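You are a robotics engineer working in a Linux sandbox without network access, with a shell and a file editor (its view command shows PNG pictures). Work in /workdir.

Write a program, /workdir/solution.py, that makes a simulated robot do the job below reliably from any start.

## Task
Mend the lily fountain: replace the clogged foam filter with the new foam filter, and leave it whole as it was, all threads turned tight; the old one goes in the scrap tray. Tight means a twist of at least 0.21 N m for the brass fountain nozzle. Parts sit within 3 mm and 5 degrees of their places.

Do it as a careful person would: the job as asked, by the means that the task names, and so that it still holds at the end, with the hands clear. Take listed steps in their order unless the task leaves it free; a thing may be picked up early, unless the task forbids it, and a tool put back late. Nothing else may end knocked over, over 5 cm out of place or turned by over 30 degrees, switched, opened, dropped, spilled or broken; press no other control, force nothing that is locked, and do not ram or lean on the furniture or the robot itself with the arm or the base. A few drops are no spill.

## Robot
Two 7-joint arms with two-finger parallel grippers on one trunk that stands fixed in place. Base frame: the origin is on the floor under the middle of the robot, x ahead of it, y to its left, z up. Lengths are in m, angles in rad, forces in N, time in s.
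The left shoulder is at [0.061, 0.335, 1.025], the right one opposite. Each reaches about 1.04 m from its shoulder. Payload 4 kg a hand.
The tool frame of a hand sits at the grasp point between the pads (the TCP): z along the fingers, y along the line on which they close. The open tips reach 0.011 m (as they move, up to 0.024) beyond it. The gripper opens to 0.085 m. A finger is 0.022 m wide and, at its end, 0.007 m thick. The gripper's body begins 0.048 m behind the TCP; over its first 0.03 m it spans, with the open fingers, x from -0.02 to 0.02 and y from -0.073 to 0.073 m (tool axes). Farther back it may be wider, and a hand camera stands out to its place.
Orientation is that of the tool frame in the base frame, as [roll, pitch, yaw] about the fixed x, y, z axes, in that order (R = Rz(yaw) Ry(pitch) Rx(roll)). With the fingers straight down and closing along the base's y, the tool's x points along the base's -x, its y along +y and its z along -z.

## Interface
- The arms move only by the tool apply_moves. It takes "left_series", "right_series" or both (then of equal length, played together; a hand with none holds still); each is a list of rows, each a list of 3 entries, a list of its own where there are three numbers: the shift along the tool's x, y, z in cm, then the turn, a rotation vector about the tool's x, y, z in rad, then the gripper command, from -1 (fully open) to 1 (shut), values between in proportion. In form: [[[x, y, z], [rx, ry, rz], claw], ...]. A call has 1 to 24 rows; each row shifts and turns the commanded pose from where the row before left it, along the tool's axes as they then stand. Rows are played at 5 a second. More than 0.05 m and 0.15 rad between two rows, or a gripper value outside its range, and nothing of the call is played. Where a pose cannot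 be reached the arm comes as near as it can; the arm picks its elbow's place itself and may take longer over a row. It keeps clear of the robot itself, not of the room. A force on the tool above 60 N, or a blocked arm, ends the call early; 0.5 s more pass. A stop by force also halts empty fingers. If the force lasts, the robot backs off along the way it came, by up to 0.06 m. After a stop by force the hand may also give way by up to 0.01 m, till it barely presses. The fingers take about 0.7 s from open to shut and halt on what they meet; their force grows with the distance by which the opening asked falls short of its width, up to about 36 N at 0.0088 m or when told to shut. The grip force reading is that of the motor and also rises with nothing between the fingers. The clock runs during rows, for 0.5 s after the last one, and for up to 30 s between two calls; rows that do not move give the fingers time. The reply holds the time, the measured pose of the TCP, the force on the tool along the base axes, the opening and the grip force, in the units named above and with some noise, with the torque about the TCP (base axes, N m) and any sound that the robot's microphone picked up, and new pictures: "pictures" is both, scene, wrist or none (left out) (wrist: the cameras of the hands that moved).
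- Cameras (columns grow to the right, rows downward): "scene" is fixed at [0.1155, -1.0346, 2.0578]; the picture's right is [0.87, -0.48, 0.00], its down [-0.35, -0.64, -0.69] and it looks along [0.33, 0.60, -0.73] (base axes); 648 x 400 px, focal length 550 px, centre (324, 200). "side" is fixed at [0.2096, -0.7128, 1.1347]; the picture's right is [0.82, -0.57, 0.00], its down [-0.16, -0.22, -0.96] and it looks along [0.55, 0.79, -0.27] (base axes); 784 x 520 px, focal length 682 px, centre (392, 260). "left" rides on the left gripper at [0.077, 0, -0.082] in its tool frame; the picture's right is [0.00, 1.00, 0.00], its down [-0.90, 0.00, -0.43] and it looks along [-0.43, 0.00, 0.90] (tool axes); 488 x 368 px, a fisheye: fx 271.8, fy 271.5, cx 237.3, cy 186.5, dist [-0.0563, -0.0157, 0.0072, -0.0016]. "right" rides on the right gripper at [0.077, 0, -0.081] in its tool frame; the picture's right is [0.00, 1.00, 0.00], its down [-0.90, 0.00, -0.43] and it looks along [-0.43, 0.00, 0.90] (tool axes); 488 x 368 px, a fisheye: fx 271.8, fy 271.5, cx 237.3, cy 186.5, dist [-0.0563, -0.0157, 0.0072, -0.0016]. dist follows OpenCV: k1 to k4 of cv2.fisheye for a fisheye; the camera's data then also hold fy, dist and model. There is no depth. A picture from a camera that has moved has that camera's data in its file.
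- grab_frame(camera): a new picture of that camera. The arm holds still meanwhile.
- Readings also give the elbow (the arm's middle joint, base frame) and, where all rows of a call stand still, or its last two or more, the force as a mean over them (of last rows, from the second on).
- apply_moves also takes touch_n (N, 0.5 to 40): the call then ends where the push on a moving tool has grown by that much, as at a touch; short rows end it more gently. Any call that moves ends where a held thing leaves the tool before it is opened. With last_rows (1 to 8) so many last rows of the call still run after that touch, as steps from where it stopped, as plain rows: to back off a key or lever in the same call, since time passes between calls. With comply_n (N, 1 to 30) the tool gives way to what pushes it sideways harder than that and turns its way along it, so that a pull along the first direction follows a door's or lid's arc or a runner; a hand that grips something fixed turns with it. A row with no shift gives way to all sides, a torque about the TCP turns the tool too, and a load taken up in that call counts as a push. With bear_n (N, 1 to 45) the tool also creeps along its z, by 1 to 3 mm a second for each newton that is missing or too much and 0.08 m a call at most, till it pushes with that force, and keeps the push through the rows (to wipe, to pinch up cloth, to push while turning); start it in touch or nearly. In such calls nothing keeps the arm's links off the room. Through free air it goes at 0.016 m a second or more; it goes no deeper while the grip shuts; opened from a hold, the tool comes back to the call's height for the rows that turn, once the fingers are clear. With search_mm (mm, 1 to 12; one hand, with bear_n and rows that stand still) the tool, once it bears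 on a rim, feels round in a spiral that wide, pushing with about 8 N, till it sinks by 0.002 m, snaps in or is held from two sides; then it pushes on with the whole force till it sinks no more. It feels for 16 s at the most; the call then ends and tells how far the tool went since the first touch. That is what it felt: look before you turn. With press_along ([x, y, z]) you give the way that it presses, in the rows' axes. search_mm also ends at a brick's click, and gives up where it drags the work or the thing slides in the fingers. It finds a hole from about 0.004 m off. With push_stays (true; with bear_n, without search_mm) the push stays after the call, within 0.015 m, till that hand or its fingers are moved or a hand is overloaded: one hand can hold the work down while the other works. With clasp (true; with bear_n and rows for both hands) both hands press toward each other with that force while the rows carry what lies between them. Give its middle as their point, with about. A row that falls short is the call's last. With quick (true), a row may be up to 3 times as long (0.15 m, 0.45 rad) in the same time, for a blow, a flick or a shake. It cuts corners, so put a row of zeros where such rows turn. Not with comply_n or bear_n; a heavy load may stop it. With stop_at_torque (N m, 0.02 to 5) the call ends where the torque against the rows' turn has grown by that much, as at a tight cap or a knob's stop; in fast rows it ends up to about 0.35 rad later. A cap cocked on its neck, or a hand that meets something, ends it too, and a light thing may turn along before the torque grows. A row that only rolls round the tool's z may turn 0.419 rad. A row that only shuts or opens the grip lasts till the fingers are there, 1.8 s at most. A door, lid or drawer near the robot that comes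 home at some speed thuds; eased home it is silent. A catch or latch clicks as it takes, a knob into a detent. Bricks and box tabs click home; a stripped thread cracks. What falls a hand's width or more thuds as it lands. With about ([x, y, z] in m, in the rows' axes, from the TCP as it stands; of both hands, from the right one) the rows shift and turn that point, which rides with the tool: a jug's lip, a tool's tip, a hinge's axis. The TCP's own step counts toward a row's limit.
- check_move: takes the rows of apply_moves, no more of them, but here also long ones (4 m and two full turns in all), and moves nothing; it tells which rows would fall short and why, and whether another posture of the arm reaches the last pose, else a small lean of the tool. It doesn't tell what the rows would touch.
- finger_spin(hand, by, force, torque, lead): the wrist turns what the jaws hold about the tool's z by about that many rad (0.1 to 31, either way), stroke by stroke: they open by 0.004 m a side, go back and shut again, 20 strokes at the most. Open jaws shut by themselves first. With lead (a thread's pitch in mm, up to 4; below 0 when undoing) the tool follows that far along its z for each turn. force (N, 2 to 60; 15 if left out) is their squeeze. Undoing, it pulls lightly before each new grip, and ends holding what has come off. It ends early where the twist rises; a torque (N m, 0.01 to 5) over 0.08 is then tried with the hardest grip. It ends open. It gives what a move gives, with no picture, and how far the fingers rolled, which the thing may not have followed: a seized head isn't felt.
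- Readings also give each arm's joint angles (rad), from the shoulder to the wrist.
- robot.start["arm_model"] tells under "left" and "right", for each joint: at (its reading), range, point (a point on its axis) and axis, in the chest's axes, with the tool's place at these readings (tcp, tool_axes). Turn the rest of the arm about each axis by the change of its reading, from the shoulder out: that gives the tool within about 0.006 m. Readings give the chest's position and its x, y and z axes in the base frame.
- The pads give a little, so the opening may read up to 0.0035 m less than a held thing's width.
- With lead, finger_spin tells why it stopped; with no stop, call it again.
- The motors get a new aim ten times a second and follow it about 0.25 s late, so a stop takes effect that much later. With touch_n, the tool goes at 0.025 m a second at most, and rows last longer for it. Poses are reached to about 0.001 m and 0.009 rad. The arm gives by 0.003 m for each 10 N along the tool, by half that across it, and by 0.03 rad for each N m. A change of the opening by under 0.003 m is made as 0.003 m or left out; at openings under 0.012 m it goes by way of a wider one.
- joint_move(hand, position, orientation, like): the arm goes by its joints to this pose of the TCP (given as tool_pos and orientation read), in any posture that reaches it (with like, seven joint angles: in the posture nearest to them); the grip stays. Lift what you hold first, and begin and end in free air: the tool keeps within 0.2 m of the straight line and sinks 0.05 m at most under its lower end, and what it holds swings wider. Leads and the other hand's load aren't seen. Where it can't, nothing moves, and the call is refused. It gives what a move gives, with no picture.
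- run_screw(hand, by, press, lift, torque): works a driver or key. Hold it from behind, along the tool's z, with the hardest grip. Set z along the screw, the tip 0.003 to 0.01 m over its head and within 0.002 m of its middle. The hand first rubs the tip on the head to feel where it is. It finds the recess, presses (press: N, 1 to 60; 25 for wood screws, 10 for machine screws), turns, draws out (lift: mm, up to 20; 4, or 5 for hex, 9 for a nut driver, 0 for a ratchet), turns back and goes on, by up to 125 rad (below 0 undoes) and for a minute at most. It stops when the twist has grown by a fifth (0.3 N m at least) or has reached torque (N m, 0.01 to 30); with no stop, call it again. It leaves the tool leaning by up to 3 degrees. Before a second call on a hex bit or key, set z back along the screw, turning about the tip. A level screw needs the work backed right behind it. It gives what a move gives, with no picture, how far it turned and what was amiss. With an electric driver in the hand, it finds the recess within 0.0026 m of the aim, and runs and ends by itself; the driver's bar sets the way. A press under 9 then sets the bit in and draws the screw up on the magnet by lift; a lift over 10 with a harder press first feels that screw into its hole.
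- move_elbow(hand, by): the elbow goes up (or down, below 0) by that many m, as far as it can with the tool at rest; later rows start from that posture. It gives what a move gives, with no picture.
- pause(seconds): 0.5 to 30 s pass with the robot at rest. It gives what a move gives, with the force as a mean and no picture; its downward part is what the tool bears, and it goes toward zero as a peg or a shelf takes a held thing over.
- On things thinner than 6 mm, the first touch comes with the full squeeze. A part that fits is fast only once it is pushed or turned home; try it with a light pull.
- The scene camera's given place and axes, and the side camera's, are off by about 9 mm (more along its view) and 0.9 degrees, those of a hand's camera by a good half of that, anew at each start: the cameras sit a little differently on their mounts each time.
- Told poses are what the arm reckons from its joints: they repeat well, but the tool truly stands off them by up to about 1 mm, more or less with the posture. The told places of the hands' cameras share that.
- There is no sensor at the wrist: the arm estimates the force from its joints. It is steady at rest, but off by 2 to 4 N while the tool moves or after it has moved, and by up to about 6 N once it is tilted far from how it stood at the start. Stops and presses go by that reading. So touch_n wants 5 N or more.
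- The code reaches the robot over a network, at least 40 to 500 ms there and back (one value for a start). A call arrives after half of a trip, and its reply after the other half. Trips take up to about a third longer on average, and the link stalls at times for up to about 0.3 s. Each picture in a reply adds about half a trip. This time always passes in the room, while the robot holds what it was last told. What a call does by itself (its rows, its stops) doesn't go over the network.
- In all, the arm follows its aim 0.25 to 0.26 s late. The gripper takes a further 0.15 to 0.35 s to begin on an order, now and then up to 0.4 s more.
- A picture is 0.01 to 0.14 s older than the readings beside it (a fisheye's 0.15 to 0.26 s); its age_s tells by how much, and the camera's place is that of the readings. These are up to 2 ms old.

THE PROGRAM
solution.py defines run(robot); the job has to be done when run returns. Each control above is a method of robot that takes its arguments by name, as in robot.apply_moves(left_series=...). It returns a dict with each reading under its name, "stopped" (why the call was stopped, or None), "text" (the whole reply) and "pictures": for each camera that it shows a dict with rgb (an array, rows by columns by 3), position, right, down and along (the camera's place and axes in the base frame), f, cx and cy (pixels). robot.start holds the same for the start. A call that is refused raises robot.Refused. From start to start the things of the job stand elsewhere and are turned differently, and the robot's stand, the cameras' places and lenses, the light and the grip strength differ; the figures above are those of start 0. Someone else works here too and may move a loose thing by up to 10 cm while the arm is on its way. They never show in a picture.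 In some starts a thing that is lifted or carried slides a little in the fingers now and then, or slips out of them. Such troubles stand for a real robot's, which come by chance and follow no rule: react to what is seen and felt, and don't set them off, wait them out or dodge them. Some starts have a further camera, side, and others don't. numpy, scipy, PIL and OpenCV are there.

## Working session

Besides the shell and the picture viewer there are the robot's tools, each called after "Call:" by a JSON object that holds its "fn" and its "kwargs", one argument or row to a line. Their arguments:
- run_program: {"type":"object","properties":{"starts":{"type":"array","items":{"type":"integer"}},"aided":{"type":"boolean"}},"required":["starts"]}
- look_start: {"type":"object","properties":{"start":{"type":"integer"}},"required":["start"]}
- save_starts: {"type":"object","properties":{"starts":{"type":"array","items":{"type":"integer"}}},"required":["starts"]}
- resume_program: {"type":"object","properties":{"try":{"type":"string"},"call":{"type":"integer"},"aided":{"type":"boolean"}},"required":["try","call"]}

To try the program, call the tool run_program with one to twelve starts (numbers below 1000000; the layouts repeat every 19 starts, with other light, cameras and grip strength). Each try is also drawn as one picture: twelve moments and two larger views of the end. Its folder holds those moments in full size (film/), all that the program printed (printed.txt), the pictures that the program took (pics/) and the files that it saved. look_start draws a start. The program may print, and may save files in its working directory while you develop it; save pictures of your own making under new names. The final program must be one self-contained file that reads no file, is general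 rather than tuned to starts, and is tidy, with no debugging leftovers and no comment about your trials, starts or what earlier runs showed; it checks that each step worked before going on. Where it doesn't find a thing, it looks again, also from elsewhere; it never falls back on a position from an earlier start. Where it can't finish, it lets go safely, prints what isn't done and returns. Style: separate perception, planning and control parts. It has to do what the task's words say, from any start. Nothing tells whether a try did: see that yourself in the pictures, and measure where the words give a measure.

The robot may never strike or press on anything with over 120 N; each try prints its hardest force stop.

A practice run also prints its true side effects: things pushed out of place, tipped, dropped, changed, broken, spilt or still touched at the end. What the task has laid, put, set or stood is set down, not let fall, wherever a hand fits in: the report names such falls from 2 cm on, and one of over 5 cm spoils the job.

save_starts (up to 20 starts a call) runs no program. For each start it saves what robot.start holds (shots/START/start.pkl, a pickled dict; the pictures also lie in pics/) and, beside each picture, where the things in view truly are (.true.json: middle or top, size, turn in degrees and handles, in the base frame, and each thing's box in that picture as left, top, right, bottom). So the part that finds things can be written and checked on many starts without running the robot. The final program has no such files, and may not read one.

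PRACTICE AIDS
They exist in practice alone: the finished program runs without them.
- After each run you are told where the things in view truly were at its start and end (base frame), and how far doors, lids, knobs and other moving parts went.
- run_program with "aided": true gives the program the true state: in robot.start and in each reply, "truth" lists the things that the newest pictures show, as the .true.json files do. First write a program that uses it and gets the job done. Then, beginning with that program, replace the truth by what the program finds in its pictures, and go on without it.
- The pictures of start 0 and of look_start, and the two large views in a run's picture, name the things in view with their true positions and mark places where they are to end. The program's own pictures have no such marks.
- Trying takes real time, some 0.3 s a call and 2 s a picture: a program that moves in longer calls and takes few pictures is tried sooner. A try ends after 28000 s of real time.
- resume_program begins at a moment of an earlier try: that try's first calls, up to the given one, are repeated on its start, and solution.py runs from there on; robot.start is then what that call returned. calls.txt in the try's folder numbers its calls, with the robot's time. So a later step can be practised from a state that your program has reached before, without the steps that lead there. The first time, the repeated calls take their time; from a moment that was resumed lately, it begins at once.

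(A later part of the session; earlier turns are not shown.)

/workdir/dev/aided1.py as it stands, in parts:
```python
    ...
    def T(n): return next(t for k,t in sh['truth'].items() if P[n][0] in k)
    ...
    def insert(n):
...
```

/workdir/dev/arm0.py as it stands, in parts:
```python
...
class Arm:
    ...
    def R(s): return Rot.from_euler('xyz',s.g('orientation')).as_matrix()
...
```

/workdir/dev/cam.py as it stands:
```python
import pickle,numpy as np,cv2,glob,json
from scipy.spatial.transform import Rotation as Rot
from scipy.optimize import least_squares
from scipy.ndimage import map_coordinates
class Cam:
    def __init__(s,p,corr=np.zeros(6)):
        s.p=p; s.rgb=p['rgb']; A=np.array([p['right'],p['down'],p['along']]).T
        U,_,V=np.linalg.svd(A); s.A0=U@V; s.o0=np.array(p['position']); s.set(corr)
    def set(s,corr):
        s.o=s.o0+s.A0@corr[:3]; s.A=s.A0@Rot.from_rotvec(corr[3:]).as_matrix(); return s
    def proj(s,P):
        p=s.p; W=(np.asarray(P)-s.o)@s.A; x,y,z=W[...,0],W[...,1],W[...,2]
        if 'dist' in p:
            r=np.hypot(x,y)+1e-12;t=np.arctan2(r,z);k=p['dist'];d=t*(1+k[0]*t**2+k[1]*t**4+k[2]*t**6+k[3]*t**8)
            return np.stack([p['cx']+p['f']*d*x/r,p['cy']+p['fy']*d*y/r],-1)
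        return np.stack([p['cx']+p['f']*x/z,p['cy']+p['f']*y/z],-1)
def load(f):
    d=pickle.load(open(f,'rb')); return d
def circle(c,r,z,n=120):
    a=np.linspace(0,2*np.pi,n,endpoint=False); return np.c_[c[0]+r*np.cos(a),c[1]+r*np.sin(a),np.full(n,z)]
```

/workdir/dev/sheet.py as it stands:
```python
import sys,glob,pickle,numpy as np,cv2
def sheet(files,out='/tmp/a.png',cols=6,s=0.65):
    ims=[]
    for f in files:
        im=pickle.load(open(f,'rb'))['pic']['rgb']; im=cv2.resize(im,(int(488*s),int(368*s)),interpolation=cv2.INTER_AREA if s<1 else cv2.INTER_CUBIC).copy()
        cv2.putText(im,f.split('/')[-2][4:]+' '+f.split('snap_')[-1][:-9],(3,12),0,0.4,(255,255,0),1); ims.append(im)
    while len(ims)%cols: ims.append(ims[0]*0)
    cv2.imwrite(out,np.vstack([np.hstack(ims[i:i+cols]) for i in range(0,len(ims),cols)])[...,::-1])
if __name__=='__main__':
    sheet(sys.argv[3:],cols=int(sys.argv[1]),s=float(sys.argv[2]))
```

```bash
cd /workdir; for s in 5 6 8 9 14; do echo == $s; grep -B9 -A1 "^Traceback" runs/009_start$s/log.txt | grep -v "^\['time" | cut -c1-210; grep -o "heard[^']*" runs/009_start$s/log.txt; done; echo; grep -H MOVED runs/009*/log.txt; echo == 12; grep -A22 "T new foam" runs/009_start12/log.txt | head -24 | cut -c1-170
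```

```text
== 5
68 grip 0.0 w 0.0275 f 40.0 F [1.2, 1.7, 2.2] T [-0.09, 0.13, 0.11] 
74 roll -5.4 miss 0.0 [0.562  0.0237 0.9272] F [0.0, 1.3, 1.8] T [0.16, 0.2, -0.06] q7 -1.887  []
   T brass fountain nozzle [0.562, 0.024, 0.92] 28.0 0 in tool [0. 0. 7.]
75 pull l [0.562  0.024  0.9325] err [ 0.3 -0.7  0.3] 0.3 F [0.8, 0.4, 1.8] w 0.0275 40.1 q [ 1.   1.   1.2  1.1 -0.9  1.5 -1.9] 
76 go l [0.562 0.024 0.942] err [ 0.2 -0.5  0. ] 0.3 F [-1.0, 0.1, -0.2] w 0.0275 39.7 q [ 1.   0.9  1.2  1.1 -0.9  1.5 -1.9] 
   T brass fountain nozzle [0.562, 0.024, 0.935] 28.0 0 in tool [ 1. -0.  7.]
78 go l [0.4855 0.0715 0.942 ] err [-0.  -0.4  0.3] 0.3 F [0.9, 1.6, 0.5] w 0.0 32.3 q [ 1.2  0.8  1.3  1.5 -0.8  1.4 -1.8] stopped in row 3 (left hand): the held thing left the tool; the commanded pose is now 
   T brass fountain nozzle [0.519, 0.044, 0.78] -38.0 33 in tool [-35.  24. 162.]
Traceback (most recent call last):
  File "solution.py", line 202, in run
heard: thud
== 6
205 go l [0.6871 0.2762 0.955 ] err [ 0.7 -0.8 -2.8] 0.9 F [-1.0, -1.8, -0.5] w 0.07 0.1 q [-0.4  0.7 -1.   1.8  1.6  0.8  1.5] 
207 go l [0.6871 0.2762 0.825 ] err [ 2.2 -1.4 -2.1] 0.7 F [-1.4, -1.2, -0.5] w 0.07 0.1 q [-0.3  1.  -0.8  1.9  2.1  0.9  1.1] 
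208 go l [0.6871 0.2762 0.765 ] err [ 2.4 -1.8 -2. ] 0.7 F [-1.9, -0.9, 0.6] w 0.07 0.1 q [-0.3  1.1 -0.8  1.9  2.2  0.9  1. ] 
   T new foam filter [0.691, 0.277, 0.752] -129.0 0 in tool [6. 2. 9.]
211 grip 0.052 w 0.0511 f 1.4 F [-2.0, -0.9, 2.3] T [-0.03, -0.09, 0.13] 
   T new foam filter [0.693, 0.275, 0.752] -129.0 0 in tool [ 5. -0. 11.]
212 lift l [0.6871 0.2762 0.947 ] err [   0.9   -1.9 -152.4] 0.7 F [-2.5, -0.6, -1.1] w 0.0511 1.4 q [-0.3  1.  -0.8  1.9  2.1  0.9  1. ] stopped in row 2 (left hand): the held thing left the tool; the commande
   T new foam filter [0.691, 0.275, 0.784] -129.0 0 in tool [ 5.  0. 10.]
Traceback (most recent call last):
  File "solution.py", line 202, in run
== 8
244 go l [0.5305 0.1135 0.955 ] err [ 0.6  0.  -3.5] 0.3 F [0.3, 1.0, 0.4] w 0.0708 0.0 q [-0.2  0.8 -1.4  2.1  1.7  1.3  1.2] 
246 grip 0.054 w 0.0537 f 0.0 F [-0.6, 0.4, 0.5] T [-0.06, -0.14, 0.08] 
246 go l [0.5305 0.1135 0.955 ] err [ 1.  -0.3 -3.3] 0.3 F [-0.5, 0.5, 0.5] w 0.0537 0.1 q [-0.2  0.8 -1.4  2.1  1.7  1.3  1.2] 
249 go l [0.3921 0.267  0.955 ] err [ 12.2 -13.2  -1.8] 0.7 F [-0.4, -2.6, 0.2] w 0.0537 0.1 q [-0.6  0.4 -1.6  2.5  1.5  1.   0.9] 
250 go l [0.3921 0.267  0.862 ] err [ 12.  -13.4  88. ] 0.7 F [0.1, -1.6, 1.6] w 0.0537 0.0 q [-0.6  0.3 -1.5  2.5  1.6  0.9  0.9] 
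251 go l [0.3921 0.267  0.802 ] err [ 13.7 -14.  145.7] 0.4 F [-0.7, -0.3, 2.0] w 0.0537 0.1 q [-0.6  0.4 -1.5  2.5  1.6  1.   0.9] 
   T pump cover [0.398, 0.268, 0.769] -99.0 0 in tool [124.  15. 129.]
253 grip 0.02 w 0.0196 f 0.1 F [-0.6, -0.4, 1.9] T [0.11, 0.0, 0.21] 
   T pump cover [0.398, 0.268, 0.769] -99.0 0 in tool [124.  15. 129.]
Traceback (most recent call last):
  File "solution.py", line 202, in run
== 9
167 go l [0.5796 0.3089 0.955 ] err [-1.2 -0.6  1.4] 0.4 F [-0.1, 0.4, -1.0] w 0.0704 0.0 q [-0.4  0.6 -1.1  2.   1.5  1.2  1.1] 
169 go l [0.5796 0.3089 0.825 ] err [-0.7  0.1  1.7] 0.4 F [0.0, 2.3, -0.9] w 0.0704 0.1 q [-0.2  0.9 -0.9  2.1  1.9  1.2  0.7] 
170 go l [0.5796 0.3089 0.765 ] err [-0.9  0.7  1.6] 0.4 F [0.5, 2.4, -0.6] w 0.0704 0.0 q [-0.2  1.1 -0.8  2.1  2.   1.3  0.6] 
   T new foam filter [0.583, 0.311, 0.752] 49.0 0 in tool [ 7. -1. 14.]
172 grip 0.052 w 0.0487 f 24.9 F [0.8, 2.5, 0.8] T [-0.02, -0.03, 0.05] 
   T new foam filter [0.583, 0.312, 0.752] 48.0 0 in tool [ 7.  0. 15.]
173 lift l [0.5796 0.3089 0.947 ] err [  -1.     0.5 -138.5] 0.4 F [0.5, 2.7, -0.8] w 0.0515 0.0 q [-0.2  1.  -0.8  2.1  1.9  1.2  0.6] stopped in row 3 (left hand): the held thing left the tool; the commanded 
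   T new foam filter [0.583, 0.312, 0.752] 48.0 0 in tool [35.  0. 45.]
Traceback (most recent call last):
  File "solution.py", line 202, in run
== 14
191 go l [0.6504 0.2482 0.955 ] err [ 0.1  0.5 -2.6] 0.6 F [0.0, 1.2, -0.4] w 0.0704 0.1 q [-0.3  0.8 -1.1  1.8  1.6  1.3  1.2] 
193 go l [0.6504 0.2482 0.825 ] err [-0.1 -0.7 -2.1] 0.5 F [0.0, 2.2, 2.0] w 0.0704 0.1 q [-0.2  1.1 -1.   1.9  1.9  1.3  0.9] 
195 go l [0.6504 0.2482 0.765 ] err [ 0.1 -1.5 -2.3] 0.4 F [-2.4, 3.0, 2.4] w 0.0704 0.0 q [-0.2  1.2 -0.9  1.9  2.   1.3  0.8] 
   T new foam filter [0.654, 0.25, 0.752] -17.0 0 in tool [ 4.  1. 11.]
196 grip 0.052 w 0.0508 f 16.8 F [-2.5, 3.3, 3.1] T [-0.68, 0.29, -0.35] 
   T new foam filter [0.655, 0.249, 0.752] -18.0 0 in tool [ 4. -0. 12.]
198 lift l [0.6504 0.2482 0.947 ] err [   0.3   -0.7 -165.5] 0.4 F [-0.9, 0.5, -1.0] w 0.0524 1.1 q [-0.2  1.1 -0.9  1.9  2.   1.3  0.9] stopped in row 2 (left hand): the held thing left the tool; the commanded
   T new foam filter [0.654, 0.249, 0.759] -18.0 0 in tool [13.  0. 19.]
Traceback (most recent call last):
  File "solution.py", line 202, in run

== 12
   T new foam filter [0.473, 0.38, 0.752] 167.0 0 in tool [76.  1. 85.]
223 grip 0.052 w 0.0515 f 0.1 F [0.8, 0.0, 1.7] T [-0.17, 0.16, 0.23] 
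   T new foam filter [0.473, 0.38, 0.752] 167.0 0 in tool [77.  1. 85.]
225 lift l [0.4693 0.3784 0.947 ] err [ 0.8 -0.5  1.5] 0.2 F [1.3, -1.5, 0.9] w 0.0515 0.1 q [-0.8  0.9 -1.8  2.4  1.7  1.6  1.1] 
228 go l [0.576  0.1526 0.942 ] err [ 0.6 -1.  -0. ] 0.6 F [-2.2, -0.7, 1.5] w 0.0515 0.0 q [-0.3  1.  -1.5  2.   1.8  1.5  1.2] 
   T new foam filter [0.473, 0.38, 0.752] 167.0 0 in tool [186. 237.  89.]
232 go l [ 0.683  -0.0744  0.942 ] err [1.4 0.5 0.2] 0.2 F [0.6, 0.0, 1.4] w 0.0515 0.0 q [ 0.3  1.2 -1.3  1.2  1.9  1.5  1.6] 
  settle 2 [ 0.5 -0.2 -1.2]
243 insert l [ 0.683  -0.0744  0.777 ] err [ 0.7  0.3 -1.4] 0.2 F [0.2, -0.9, 1.7] w 0.0515 0.1 q [ 0.3  1.4 -1.2  1.2  2.1  1.4  1.3] 
   T new foam filter [0.473, 0.38, 0.752] 167.0 0 in tool [133. 475. -90.]
245 grip 0.07 w 0.0707 f 0.0 F [0.2, -0.8, 1.6] T [0.0, 0.36, 0.26] 
   T new foam filter [0.473, 0.38, 0.752] 167.0 0 in tool [133. 475. -90.]
248 go l [ 0.683  -0.0744  0.955 ] err [ 1.1 -0.6 -2.6] 0.2 F [1.1, -0.6, 0.2] w 0.0707 0.0 q [ 0.3  1.2 -1.3  1.1  1.9  1.5  1.6] 
251 grip 0.054 w 0.0536 f 0.1 F [1.1, -0.7, 1.5] T [-0.04, 0.29, -0.02] 
252 go l [ 0.683  -0.0744  0.955 ] err [ 1.2 -0.4 -1.6] 0.3 F [1.2, -0.6, 1.6] w 0.0536 0.0 q [ 0.3  1.2 -1.3  1.1  1.9  1.5  1.6] 
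255 go l [0.5165 0.459  0.955 ] err [ 1.3  0.3 -1. ] 0.4 F [1.2, -1.3, 0.4] w 0.0536 0.2 q [-0.9  1.  -1.6  2.2  1.7  1.6  1.1] 
257 go l [0.5165 0.459  0.862 ] err [ 0.5  0.3 -0.3] 0.4 F [1.2, -1.6, 2.5] w 0.0536 0.0 q [-0.8  1.1 -1.4  2.3  1.9  1.6  0.9] 
259 go l [0.5165 0.459  0.802 ] err [ 0.  -0.2 -0.4] 0.5 F [1.7, -1.1, 1.2] w 0.0536 0.1 q [-0.7  1.3 -1.3  2.3  2.1  1.7  0.8] 
   T pump cover [0.521, 0.463, 0.769] -67.0 0 in tool [18. -0. 28.]
261 grip 0.02 w 0.0304 f 42.9 F [1.8, -0.8, 2.1] T [-0.19, 0.27, 0.15] 
   T pump cover [0.521, 0.463, 0.769] -67.0 0 in tool [18. -0. 28.]
264 lift l [0.5165 0.459  0.984 ] err [ 2.  -0.1  0.2] 0.5 F [0.4, -0.4, 1.4] w 0.0304 43.2 q [-0.9  0.9 -1.7  2.1  1.6  1.6  1.2] 
267 go l [0.574  0.1523 0.979 ] err [ 1.6 -0.3 -1.4] 0.5 F [0.1, 0.5, 1.0] w 0.0304 43.1 q [-0.3  1.  -1.6  2.   1.7  1.5  1.3] 
   T pump cover [0.581, 0.153, 0.945] -102.0 0 in tool [18.  0. 28.]
```

```bash
cd /workdir; cat > dev/inhand.py <<'E'
import sys,glob,pickle,numpy as np
from scipy.spatial.transform import Rotation as Rot
K={'small':'small lily','large':'large lily','cover':'pump cover','old':'clogged','new':'new foam','nozzle':'nozzle'}
for d in sys.argv[1:]:
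    out={}
    for f in sorted(glob.glob(d+'/snap*left.pkl')):
        p=f.split('_'); n,tag=p[-3],p[-2]
        if n in K and tag in('ref','top','held','low','grip','pre'):
            s=pickle.load(open(f,'rb')); t=[t for t in s['truth'] if K[n] in t['name']]
            if not t: continue
            t=t[0]; R=Rot.from_euler('xyz',s['rep']['left_orientation']).as_matrix(); v=R.T@(np.array(t['centre'])-s['rep']['left_tool_pos'])*1000
            out.setdefault(n,[]).append((tag,v,t['tilt']))
    txt=''
    for n,l in out.items():
        for (t0,v0,a0),(t1,v1,a1) in zip(l,l[1:]):
            if t1!='grip' and (np.linalg.norm(v1-v0)>2.2 or abs(a1-a0)>1): txt+=f' | {n} {t0}->{t1} {np.round(v1-v0).astype(int)} tilt {a0}->{a1}'
    print(d[5:],txt)
E
python3 dev/inhand.py runs/008_* runs/009_*; grep -c SEARCH runs/009*/log.txt; grep -h -B2 SEARCH runs/009*/log.txt | grep -v "^--" | awk '/insert/{e=$0} /^   T/{t=$2" "$3} /SEARCH/{print t, substr($2,1,6)}' | sort | tr '\n' ';'
```

```text
008_start0 
008_start1 
008_start2  | nozzle ref->held [-1  1  5] tilt 0->1
008_start4 
009_start10  | nozzle ref->held [ 1 -1  2] tilt 0->0
009_start11 
009_start12  | small grip->pre [2 1 1] tilt 0->2 | cover top->low [2 1 0] tilt 0->2 | new grip->pre [110 236   4] tilt 0->0
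009_start13 
009_start14 
009_start15 
009_start3 
009_start5 
009_start6  | nozzle ref->held [-1 -1  7] tilt 0->0
009_start7  | small top->low [0 1 0] tilt 0->2
009_start8 
009_start9 
runs/009_start10/log.txt:0
runs/009_start11/log.txt:2
runs/009_start12/log.txt:2
runs/009_start13/log.txt:1
runs/009_start14/log.txt:0
runs/009_start15/log.txt:3
runs/009_start3/log.txt:3
runs/009_start5/log.txt:0
runs/009_start6/log.txt:0
runs/009_start7/log.txt:1
runs/009_start8/log.txt:1
runs/009_start9/log.txt:0
brass fountain 0.0096;brass fountain 0.0108;brass fountain 0.0136;large lily 0.0845;large lily 0.0957;new foam 0.0085;new foam 0.0130;new foam 0.0134;new foam 0.0146;pump cover 0.1074;pump cover 0.1199;small lily 0.0032;small lily 0.0211;
```

```bash
cd /workdir; grep -h -o "heard[^']*" runs/009*/log.txt | sort | uniq -c; for s in 3 7 8 10 11 13 15; do echo == $s; grep -A30 -m1 "T new foam" runs/009_start$s/log.txt | grep -E "grip 0.05|insert|T new|T fount|time_s" | head -11 | sed -e 's/q \[.*\]//' -e "s/'left_orientation[^]]*\]//" | cut -c1-150; done; python3 - <<'E'
import pickle,numpy as np
s=pickle.load(open('shots/0/start.pkl','rb'))
m=s['arm_model']['left']
print(m.keys() if isinstance(m,dict) else type(m)); print(m)
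E
```

```text
      1 heard: thud
== 3
   T new foam filter [0.707, 0.409, 0.752] -63.0 0 in tool [ 5.  0. 12.]
192 grip 0.052 w 0.0524 f 1.1 F [0.2, -1.2, 3.4] T [0.23, 0.02, 0.2] 
   T new foam filter [0.707, 0.409, 0.752] -63.0 0 in tool [ 5.  0. 13.]
   T new foam filter [0.713, 0.135, 0.928] -78.0 0 in tool [ 6. -0. 12.]
206 insert l [0.707  0.1344 0.777 ] err [ 1.5  0.3 17.5] 0.2 F [-0.6, -0.7, 2.2] w 0.0547 7.2  stopped in row 7 (left hand): the held thing left the t
   T new foam filter [0.712, 0.135, 0.783] -76.0 7 in tool [ 5. -0. 11.]
['time_s: 209.5', 'left_tool_pos: [0.7071, 0.1344, 0.7794]', ', 'left_contact_force: [0.7, -1.0, 3.2]', 'left_mean force: [-1.26, -0.82, 5.69]', 'left
   T new foam filter [0.711, 0.135, 0.768] -76.0 0 in tool [ 5.  0. 11.]
210 insert l [0.7071 0.1344 0.777 ] err [ 0.  -0.1  2.4] 0.1 F [-0.7, -0.1, 5.9] w 0.0556 13.7  
   T new foam filter [0.711, 0.135, 0.768] -76.0 0 in tool [ 5.  0. 11.]
215 grip 0.054 w 0.0541 f 0.1 F [-1.0, 0.1, 1.1] T [0.04, 0.17, -0.19] 
== 7
   T new foam filter [0.631, 0.357, 0.752] -43.0 0 in tool [ 7. -1. 11.]
188 grip 0.052 w 0.0524 f 1.2 F [-0.7, 1.2, 1.7] T [-0.03, -0.14, -0.06] 
   T new foam filter [0.631, 0.358, 0.752] -43.0 0 in tool [ 7.  0. 12.]
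   T new foam filter [0.581, 0.164, 0.927] -58.0 0 in tool [ 8. -1. 13.]
205 insert l [0.577  0.1635 0.777 ] err [ 0.9 -0.3 12.6] 0.4 F [-0.7, 0.5, 1.3] w 0.0543 5.6  stopped in row 8 (left hand): the held thing left the to
   T new foam filter [0.581, 0.164, 0.775] -60.0 2 in tool [ 8.  0. 13.]
['time_s: 222.9', 'left_tool_pos: [0.5795, 0.1625, 0.7784]', ', 'left_contact_force: [-0.8, 3.2, 9.8]', 'left_mean force: [-1.29, 1.06, 5.96]', 'left_
   T new foam filter [0.58, 0.163, 0.768] -68.0 0 in tool [7. 0. 8.]
224 insert l [0.5795 0.1625 0.777 ] err [0.  0.  1.4] 0.2 F [-2.7, 4.0, 12.4] w 0.054 10.4  
   T new foam filter [0.58, 0.163, 0.768] -68.0 0 in tool [7. 0. 8.]
228 grip 0.054 w 0.0548 f 0.1 F [-0.1, -0.1, 0.8] T [0.01, -0.15, 0.15] 
== 8
   T new foam filter [0.592, 0.412, 0.752] -14.0 0 in tool [ 6. -0. 12.]
200 grip 0.052 w 0.0524 f 1.1 F [-0.3, -1.7, 3.2] T [-0.01, 0.0, 0.24] 
   T new foam filter [0.592, 0.412, 0.752] -13.0 0 in tool [ 6. -0. 12.]
   T new foam filter [0.535, 0.113, 0.929] -81.0 0 in tool [ 5. -1. 12.]
219 insert l [0.531 0.113 0.777] err [ 0.8 -0.7 18.7] 0.3 F [1.0, -1.1, 1.6] w 0.0537 2.8  stopped in row 6 (left hand): the held thing left the tool;
   T new foam filter [0.535, 0.112, 0.784] -79.0 0 in tool [ 6. -0. 11.]
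['time_s: 238.1', 'left_tool_pos: [0.5305, 0.1135, 0.7784]', ', 'left_contact_force: [-1.5, -1.5, 7.6]', 'left_mean force: [0.24, -0.17, 6.62]', 'left
   T new foam filter [0.534, 0.113, 0.768] -78.0 0 in tool [ 5. -0. 10.]
239 insert l [0.5305 0.1135 0.777 ] err [0.  0.  1.4] 0.1 F [-2.4, -1.2, 9.5] w 0.0539 7.5  
   T new foam filter [0.534, 0.113, 0.768] -78.0 0 in tool [ 5. -0. 10.]
246 grip 0.054 w 0.0537 f 0.0 F [-0.6, 0.4, 0.5] T [-0.06, -0.14, 0.08] 
== 10
   T new foam filter [0.664, 0.346, 0.752] 112.0 0 in tool [ 5.  0. 12.]
217 grip 0.052 w 0.0524 f 1.5 F [0.9, 1.0, 0.9] T [-0.19, 0.22, -0.11] 
   T new foam filter [0.665, 0.345, 0.752] 113.0 0 in tool [ 4. -1. 12.]
   T new foam filter [0.656, 0.171, 0.929] 105.0 0 in tool [ 3.  0. 12.]
233 insert l [0.6501 0.1703 0.777 ] err [ 1.5 -0.5  2. ] 0.2 F [1.1, 1.6, 0.8] w 0.0558 13.2  stopped in row 10 (left hand): the force on the tool cha
   T new foam filter [0.656, 0.17, 0.768] 105.0 0 in tool [ 4. -1. 11.]
   T new foam filter [0.656, 0.17, 0.768] 105.0 0 in tool [ 4. -1. 11.]
238 grip 0.054 w 0.0541 f 0.1 F [1.1, 0.9, -1.4] T [-0.19, 0.11, -0.22] 
266 insert l [0.6491 0.1699 0.814 ] err [ 0.8 -0.4  3.3] 0.3 F [0.5, 1.3, 1.2] w 0.0309 44.5  stopped in row 10 (left hand): the force on the tool cha
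268 grip 0.054 w 0.0544 f 0.1 F [0.7, 1.0, 0.9] T [-0.19, 0.16, 0.01] 
== 11
   T new foam filter [0.618, 0.365, 0.752] 109.0 0 in tool [ 6.  2. 11.]
195 grip 0.052 w 0.0512 f 0.7 F [2.0, -1.3, 0.6] T [0.13, 0.08, 0.19] 
   T new foam filter [0.62, 0.364, 0.752] 109.0 0 in tool [ 6. -0. 12.]
   T new foam filter [0.582, 0.135, 0.929] 77.0 0 in tool [ 6.  0. 12.]
210 insert l [0.578  0.1347 0.777 ] err [ 1.2 -0.3  3.5] 0.5 F [-0.3, -1.9, -2.7] w 0.0542 11.9  stopped in row 10 (left hand): the force on the tool 
   T new foam filter [0.582, 0.135, 0.768] 77.0 0 in tool [ 6.  0. 11.]
   T new foam filter [0.582, 0.135, 0.768] 77.0 0 in tool [ 6.  0. 11.]
215 grip 0.054 w 0.0539 f 0.1 F [1.0, -1.2, -2.4] T [0.12, -0.18, 0.01] 
239 insert l [0.578  0.1325 0.814 ] err [ -0.    0.5 124. ] 0.4 F [-2.9, -0.4, -3.8] w 0.0307 41.1  stopped in row 10 (left hand): the force on the to
['time_s: 248.2', 'left_tool_pos: [0.5768, 0.1352, 0.8588]', ', 'left_contact_force: [0.1, -2.0, -1.8]', 'left_mean force: [0.29, -1.38, -2.23]', 'lef
== 13
   T new foam filter [0.557, 0.448, 0.752] -46.0 0 in tool [ 6.  0. 12.]
172 grip 0.052 w 0.0525 f 1.0 F [3.3, 0.5, 0.0] T [-0.15, 0.29, 0.29] 
   T new foam filter [0.557, 0.447, 0.752] -46.0 0 in tool [ 6. -0. 12.]
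   T new foam filter [0.599, 0.169, 0.928] -68.0 0 in tool [ 7. -0. 13.]
186 insert l [0.595  0.1684 0.777 ] err [0.7 0.1 1.4] 0.4 F [3.8, 2.1, 1.1] w 0.054 6.9  stopped in row 10 (left hand): the force on the tool changed 
   T new foam filter [0.598, 0.169, 0.768] -66.0 0 in tool [5. 0. 9.]
   T new foam filter [0.598, 0.169, 0.768] -66.0 0 in tool [5. 0. 9.]
190 grip 0.054 w 0.0537 f 0.0 F [3.0, 1.0, -0.7] T [-0.3, 0.41, 0.0] 
211 insert l [0.5931 0.1691 0.814 ] err [ 1.1 -0.2  4. ] 0.2 F [3.0, -0.3, 2.2] w 0.0321 38.9  stopped in row 10 (left hand): the force on the tool ch
212 grip 0.054 w 0.0543 f 0.2 F [2.7, 0.7, 0.7] T [-0.24, 0.41, 0.11] 
== 15
   T new foam filter [0.659, 0.346, 0.752] -113.0 0 in tool [ 7.  0. 11.]
204 grip 0.052 w 0.0512 f 2.0 F [1.9, 1.5, -0.1] T [-0.01, 0.11, -0.07] 
   T new foam filter [0.659, 0.347, 0.752] -112.0 0 in tool [ 7.  1. 11.]
   T new foam filter [0.57, 0.136, 0.929] -134.0 0 in tool [ 6.  0. 11.]
221 insert l [0.568  0.1337 0.777 ] err [ 1.2  0.5 17. ] 0.3 F [0.9, 2.2, -1.6] w 0.0532 7.0  stopped in row 7 (left hand): the held thing left the to
   T new foam filter [0.572, 0.135, 0.786] -131.0 3 in tool [3. 1. 8.]
['time_s: 239.5', 'left_tool_pos: [0.5737, 0.1344, 0.7783]', ', 'left_contact_force: [3.6, -0.6, 2.8]', 'left_mean force: [0.72, 1.5, 3.28]', 'left_to
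   T new foam filter [0.571, 0.135, 0.77] -132.0 1 in tool [8. 1. 4.]
241 insert l [0.5737 0.1344 0.777 ] err [-0.2  0.1  1.3] 0.3 F [3.9, -2.0, 4.4] w 0.054 5.7  
   T new foam filter [0.571, 0.135, 0.768] -132.0 0 in tool [9. 1. 6.]
246 grip 0.054 w 0.0536 f 0.1 F [1.8, 1.4, -1.9] T [-0.1, -0.09, -0.09] 
dict_keys(['at', 'range', 'point', 'axis', 'slides', 'tcp', 'tool_axes'])
{'at': [0.122, 0.34854, -0.54542, 1.37549, 0.17925, 1.4666, 2.48203], 'range': [[-3.05433, 3.05433], [-2.19911, 2.19911], [-3.05433, 3.05433], [0.03491, 2.53073], [-3.05433, 3.05433], [-2.04204, 2.04204], [-3.05433, 3.05433]], 'point': [[0.06, 0.33, -0.1284], [0.0607, 0.3353, 0.0], [0.1327, 0.3329, 0.1977], [0.2003, 0.3191, 0.3966], [0.3604, 0.1872, 0.376], [0.4436, 0.1225, 0.365], [0.4435, 0.1224, 0.1976]], 'axis': [[0.0, 0.0, -1.0], [0.1217, 0.9926, 0.0], [0.339, -0.0416, 0.9399], [0.588, 0.7892, -0.1772], [0.7862, -0.6091, -0.104], [0.6125, 0.7905, 0.0002], [0.0001, 0.0002, -1.0]], 'slides': [False, False, False, False, False, False, False], 'tcp': [0.4435, 0.1224, 0.0555], 'tool_axes': [[-1.0, -0.0005, -0.0001], [-0.0005, 1.0, 0.0002], [0.0001, 0.0002, -1.0]]}
```

```bash
cd /workdir; python3 dev/sheet.py 8 0.5 $(for d in runs/008_start0 runs/008_start2 runs/008_start4 runs/009_start*; do ls $d/snap_001_*; done) $(for d in runs/008_start4 runs/009_start{3,6,7,8,9,10,11,12,13,14,15}; do ls $d/snap_*cover_hover*| head -1;  done) $(for d in runs/008_start4 runs/009_start{3,6,7,8,9,10,11,12,13,14,15}; do ls $d/snap_*large_low*| head -1;  done) runs/009_start5/snap*lost_left.pkl
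```

```text
(no output)
```

View /tmp/a.png

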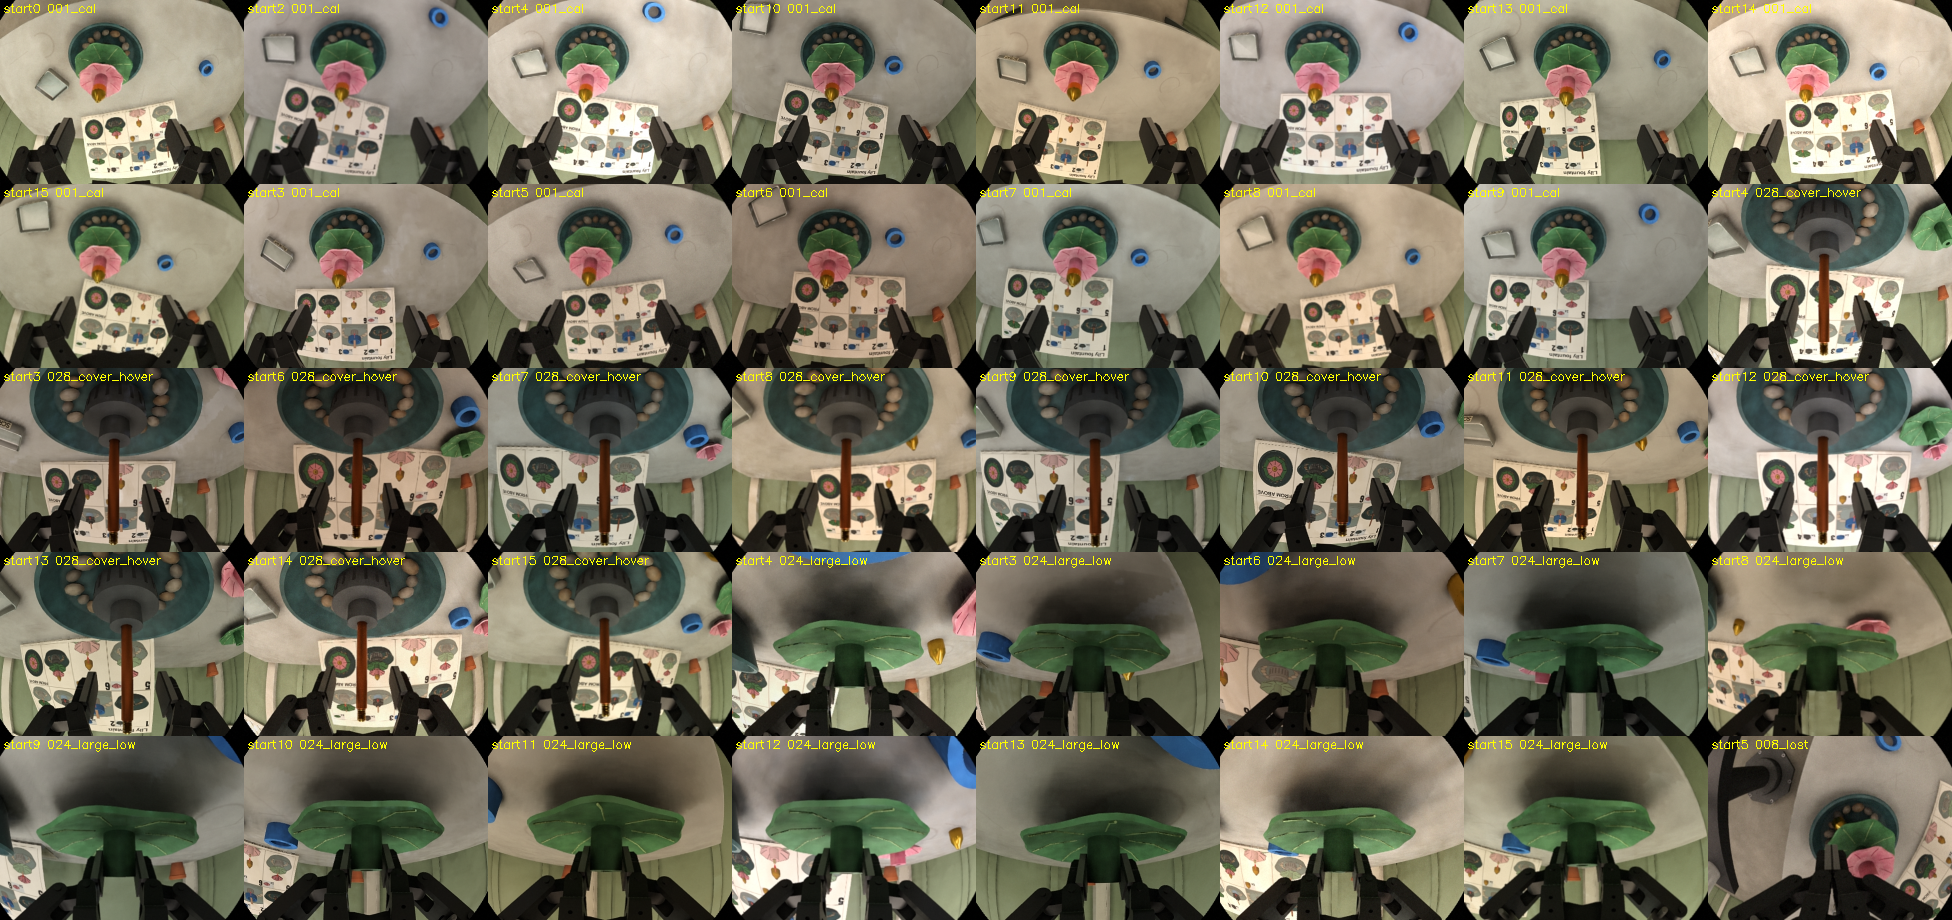

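```bash
cd /workdir; cat > dev/colstat.py <<'E'
import sys; sys.path.insert(0,'dev')
from cam import *
import matplotlib; matplotlib.use('Agg')
E
python3 -c "import matplotlib" 2>&1; cat > dev/colstat.py <<'E'
import sys; sys.path.insert(0,'dev')
from cam import *
runs=sorted(glob.glob('runs/008*')+glob.glob('runs/009*'))
def white(rgb):
    px=rgb[40:230,60:430].reshape(-1,3).astype(float); v=px.mean(1); s=np.ptp(px,axis=1)/(px.max(1)+1)
    k=(v>np.percentile(v,40))&(s<0.4)&(px.max(1)<254)
    return np.median(px[k],0)
out=[]; pts=[]
for d in runs:
    fs=sorted(glob.glob(d+'/snap*left.pkl')); w=white(load(fs[0])['pic']['rgb']); print(d[5:],w,end=' | ')
    for f in fs[::2]:
        im=cv2.GaussianBlur(load(f)['pic']['rgb'].astype('f4'),(0,0),1.0)
        x=(im+2)/(w+2); x=x[::3,::3].reshape(-1,3); raw=im[::3,::3].reshape(-1,3); k=(raw.max(1)>12)
        pts.append(x[k])
X=np.vstack(pts); L=np.log(X); a=L[:,0]-L[:,1]; b=L[:,2]-L[:,1]; v=X.max(1)
def plot(u,w,ur,wr,k):
    N=620; i=((u[k]-ur[0])/(ur[1]-ur[0])*N).astype(int); j=((wr[1]-w[k])/(wr[1]-wr[0])*N).astype(int); ok=(i>=0)&(i<N)&(j>=0)&(j<N)
    H=np.zeros((N,N)); np.add.at(H,(j[ok],i[ok]),1); C=np.zeros((N,N,3)); np.add.at(C,(j[ok],i[ok]),(X[k]/X[k].max(1,keepdims=True))[ok])
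    im=(C/np.maximum(H,1)[...,None]*np.clip(np.log1p(H)/6,0,1)[...,None]*255).astype('u1').copy()
    for t in np.arange(-2,2.01,0.25):
        x=int((t-ur[0])/(ur[1]-ur[0])*N); y=int((wr[1]-t)/(wr[1]-wr[0])*N)
        cv2.line(im,(x,0),(x,N),(70,70,70),1); cv2.line(im,(0,y),(N,y),(70,70,70),1); cv2.putText(im,'%g'%t,(x,10),0,0.33,(255,255,0)); cv2.putText(im,'%g'%t,(0,y),0,0.33,(255,255,0))
    return im
ims=[plot(a,b,(-1.5,1.5),(-1.9,1.1),k) for k in (v<0.2,(v>=0.2)&(v<0.5),v>=0.5)]
cv2.imwrite('/tmp/a.png',np.hstack(ims)[...,::-1])
E
python3 dev/colstat.py
```

```text
Traceback (most recent call last):
  File "<string>", line 1, in <module>
    import matplotlib
ModuleNotFoundError: No module named 'matplotlib'
008_start0 [192. 184. 162.] | 008_start1 [147. 137. 118.] | 008_start2 [157. 148. 141.] | 008_start4 [221. 208. 191.] | 009_start10 [152. 143. 128.] | 009_start11 [181. 163. 136.] | 009_start12 [190. 179. 173.] | 009_start13 [169. 162. 142.] | 009_start14 [230. 211. 189.] | 009_start15 [173. 165. 141.] | 009_start3 [159. 146. 132.] | 009_start5 [167. 154. 138.] | 009_start6 [144. 126. 109.] | 009_start7 [159. 156. 144.] | 009_start8 [183. 164. 139.] | 009_start9 [150. 145. 136.] | 
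```

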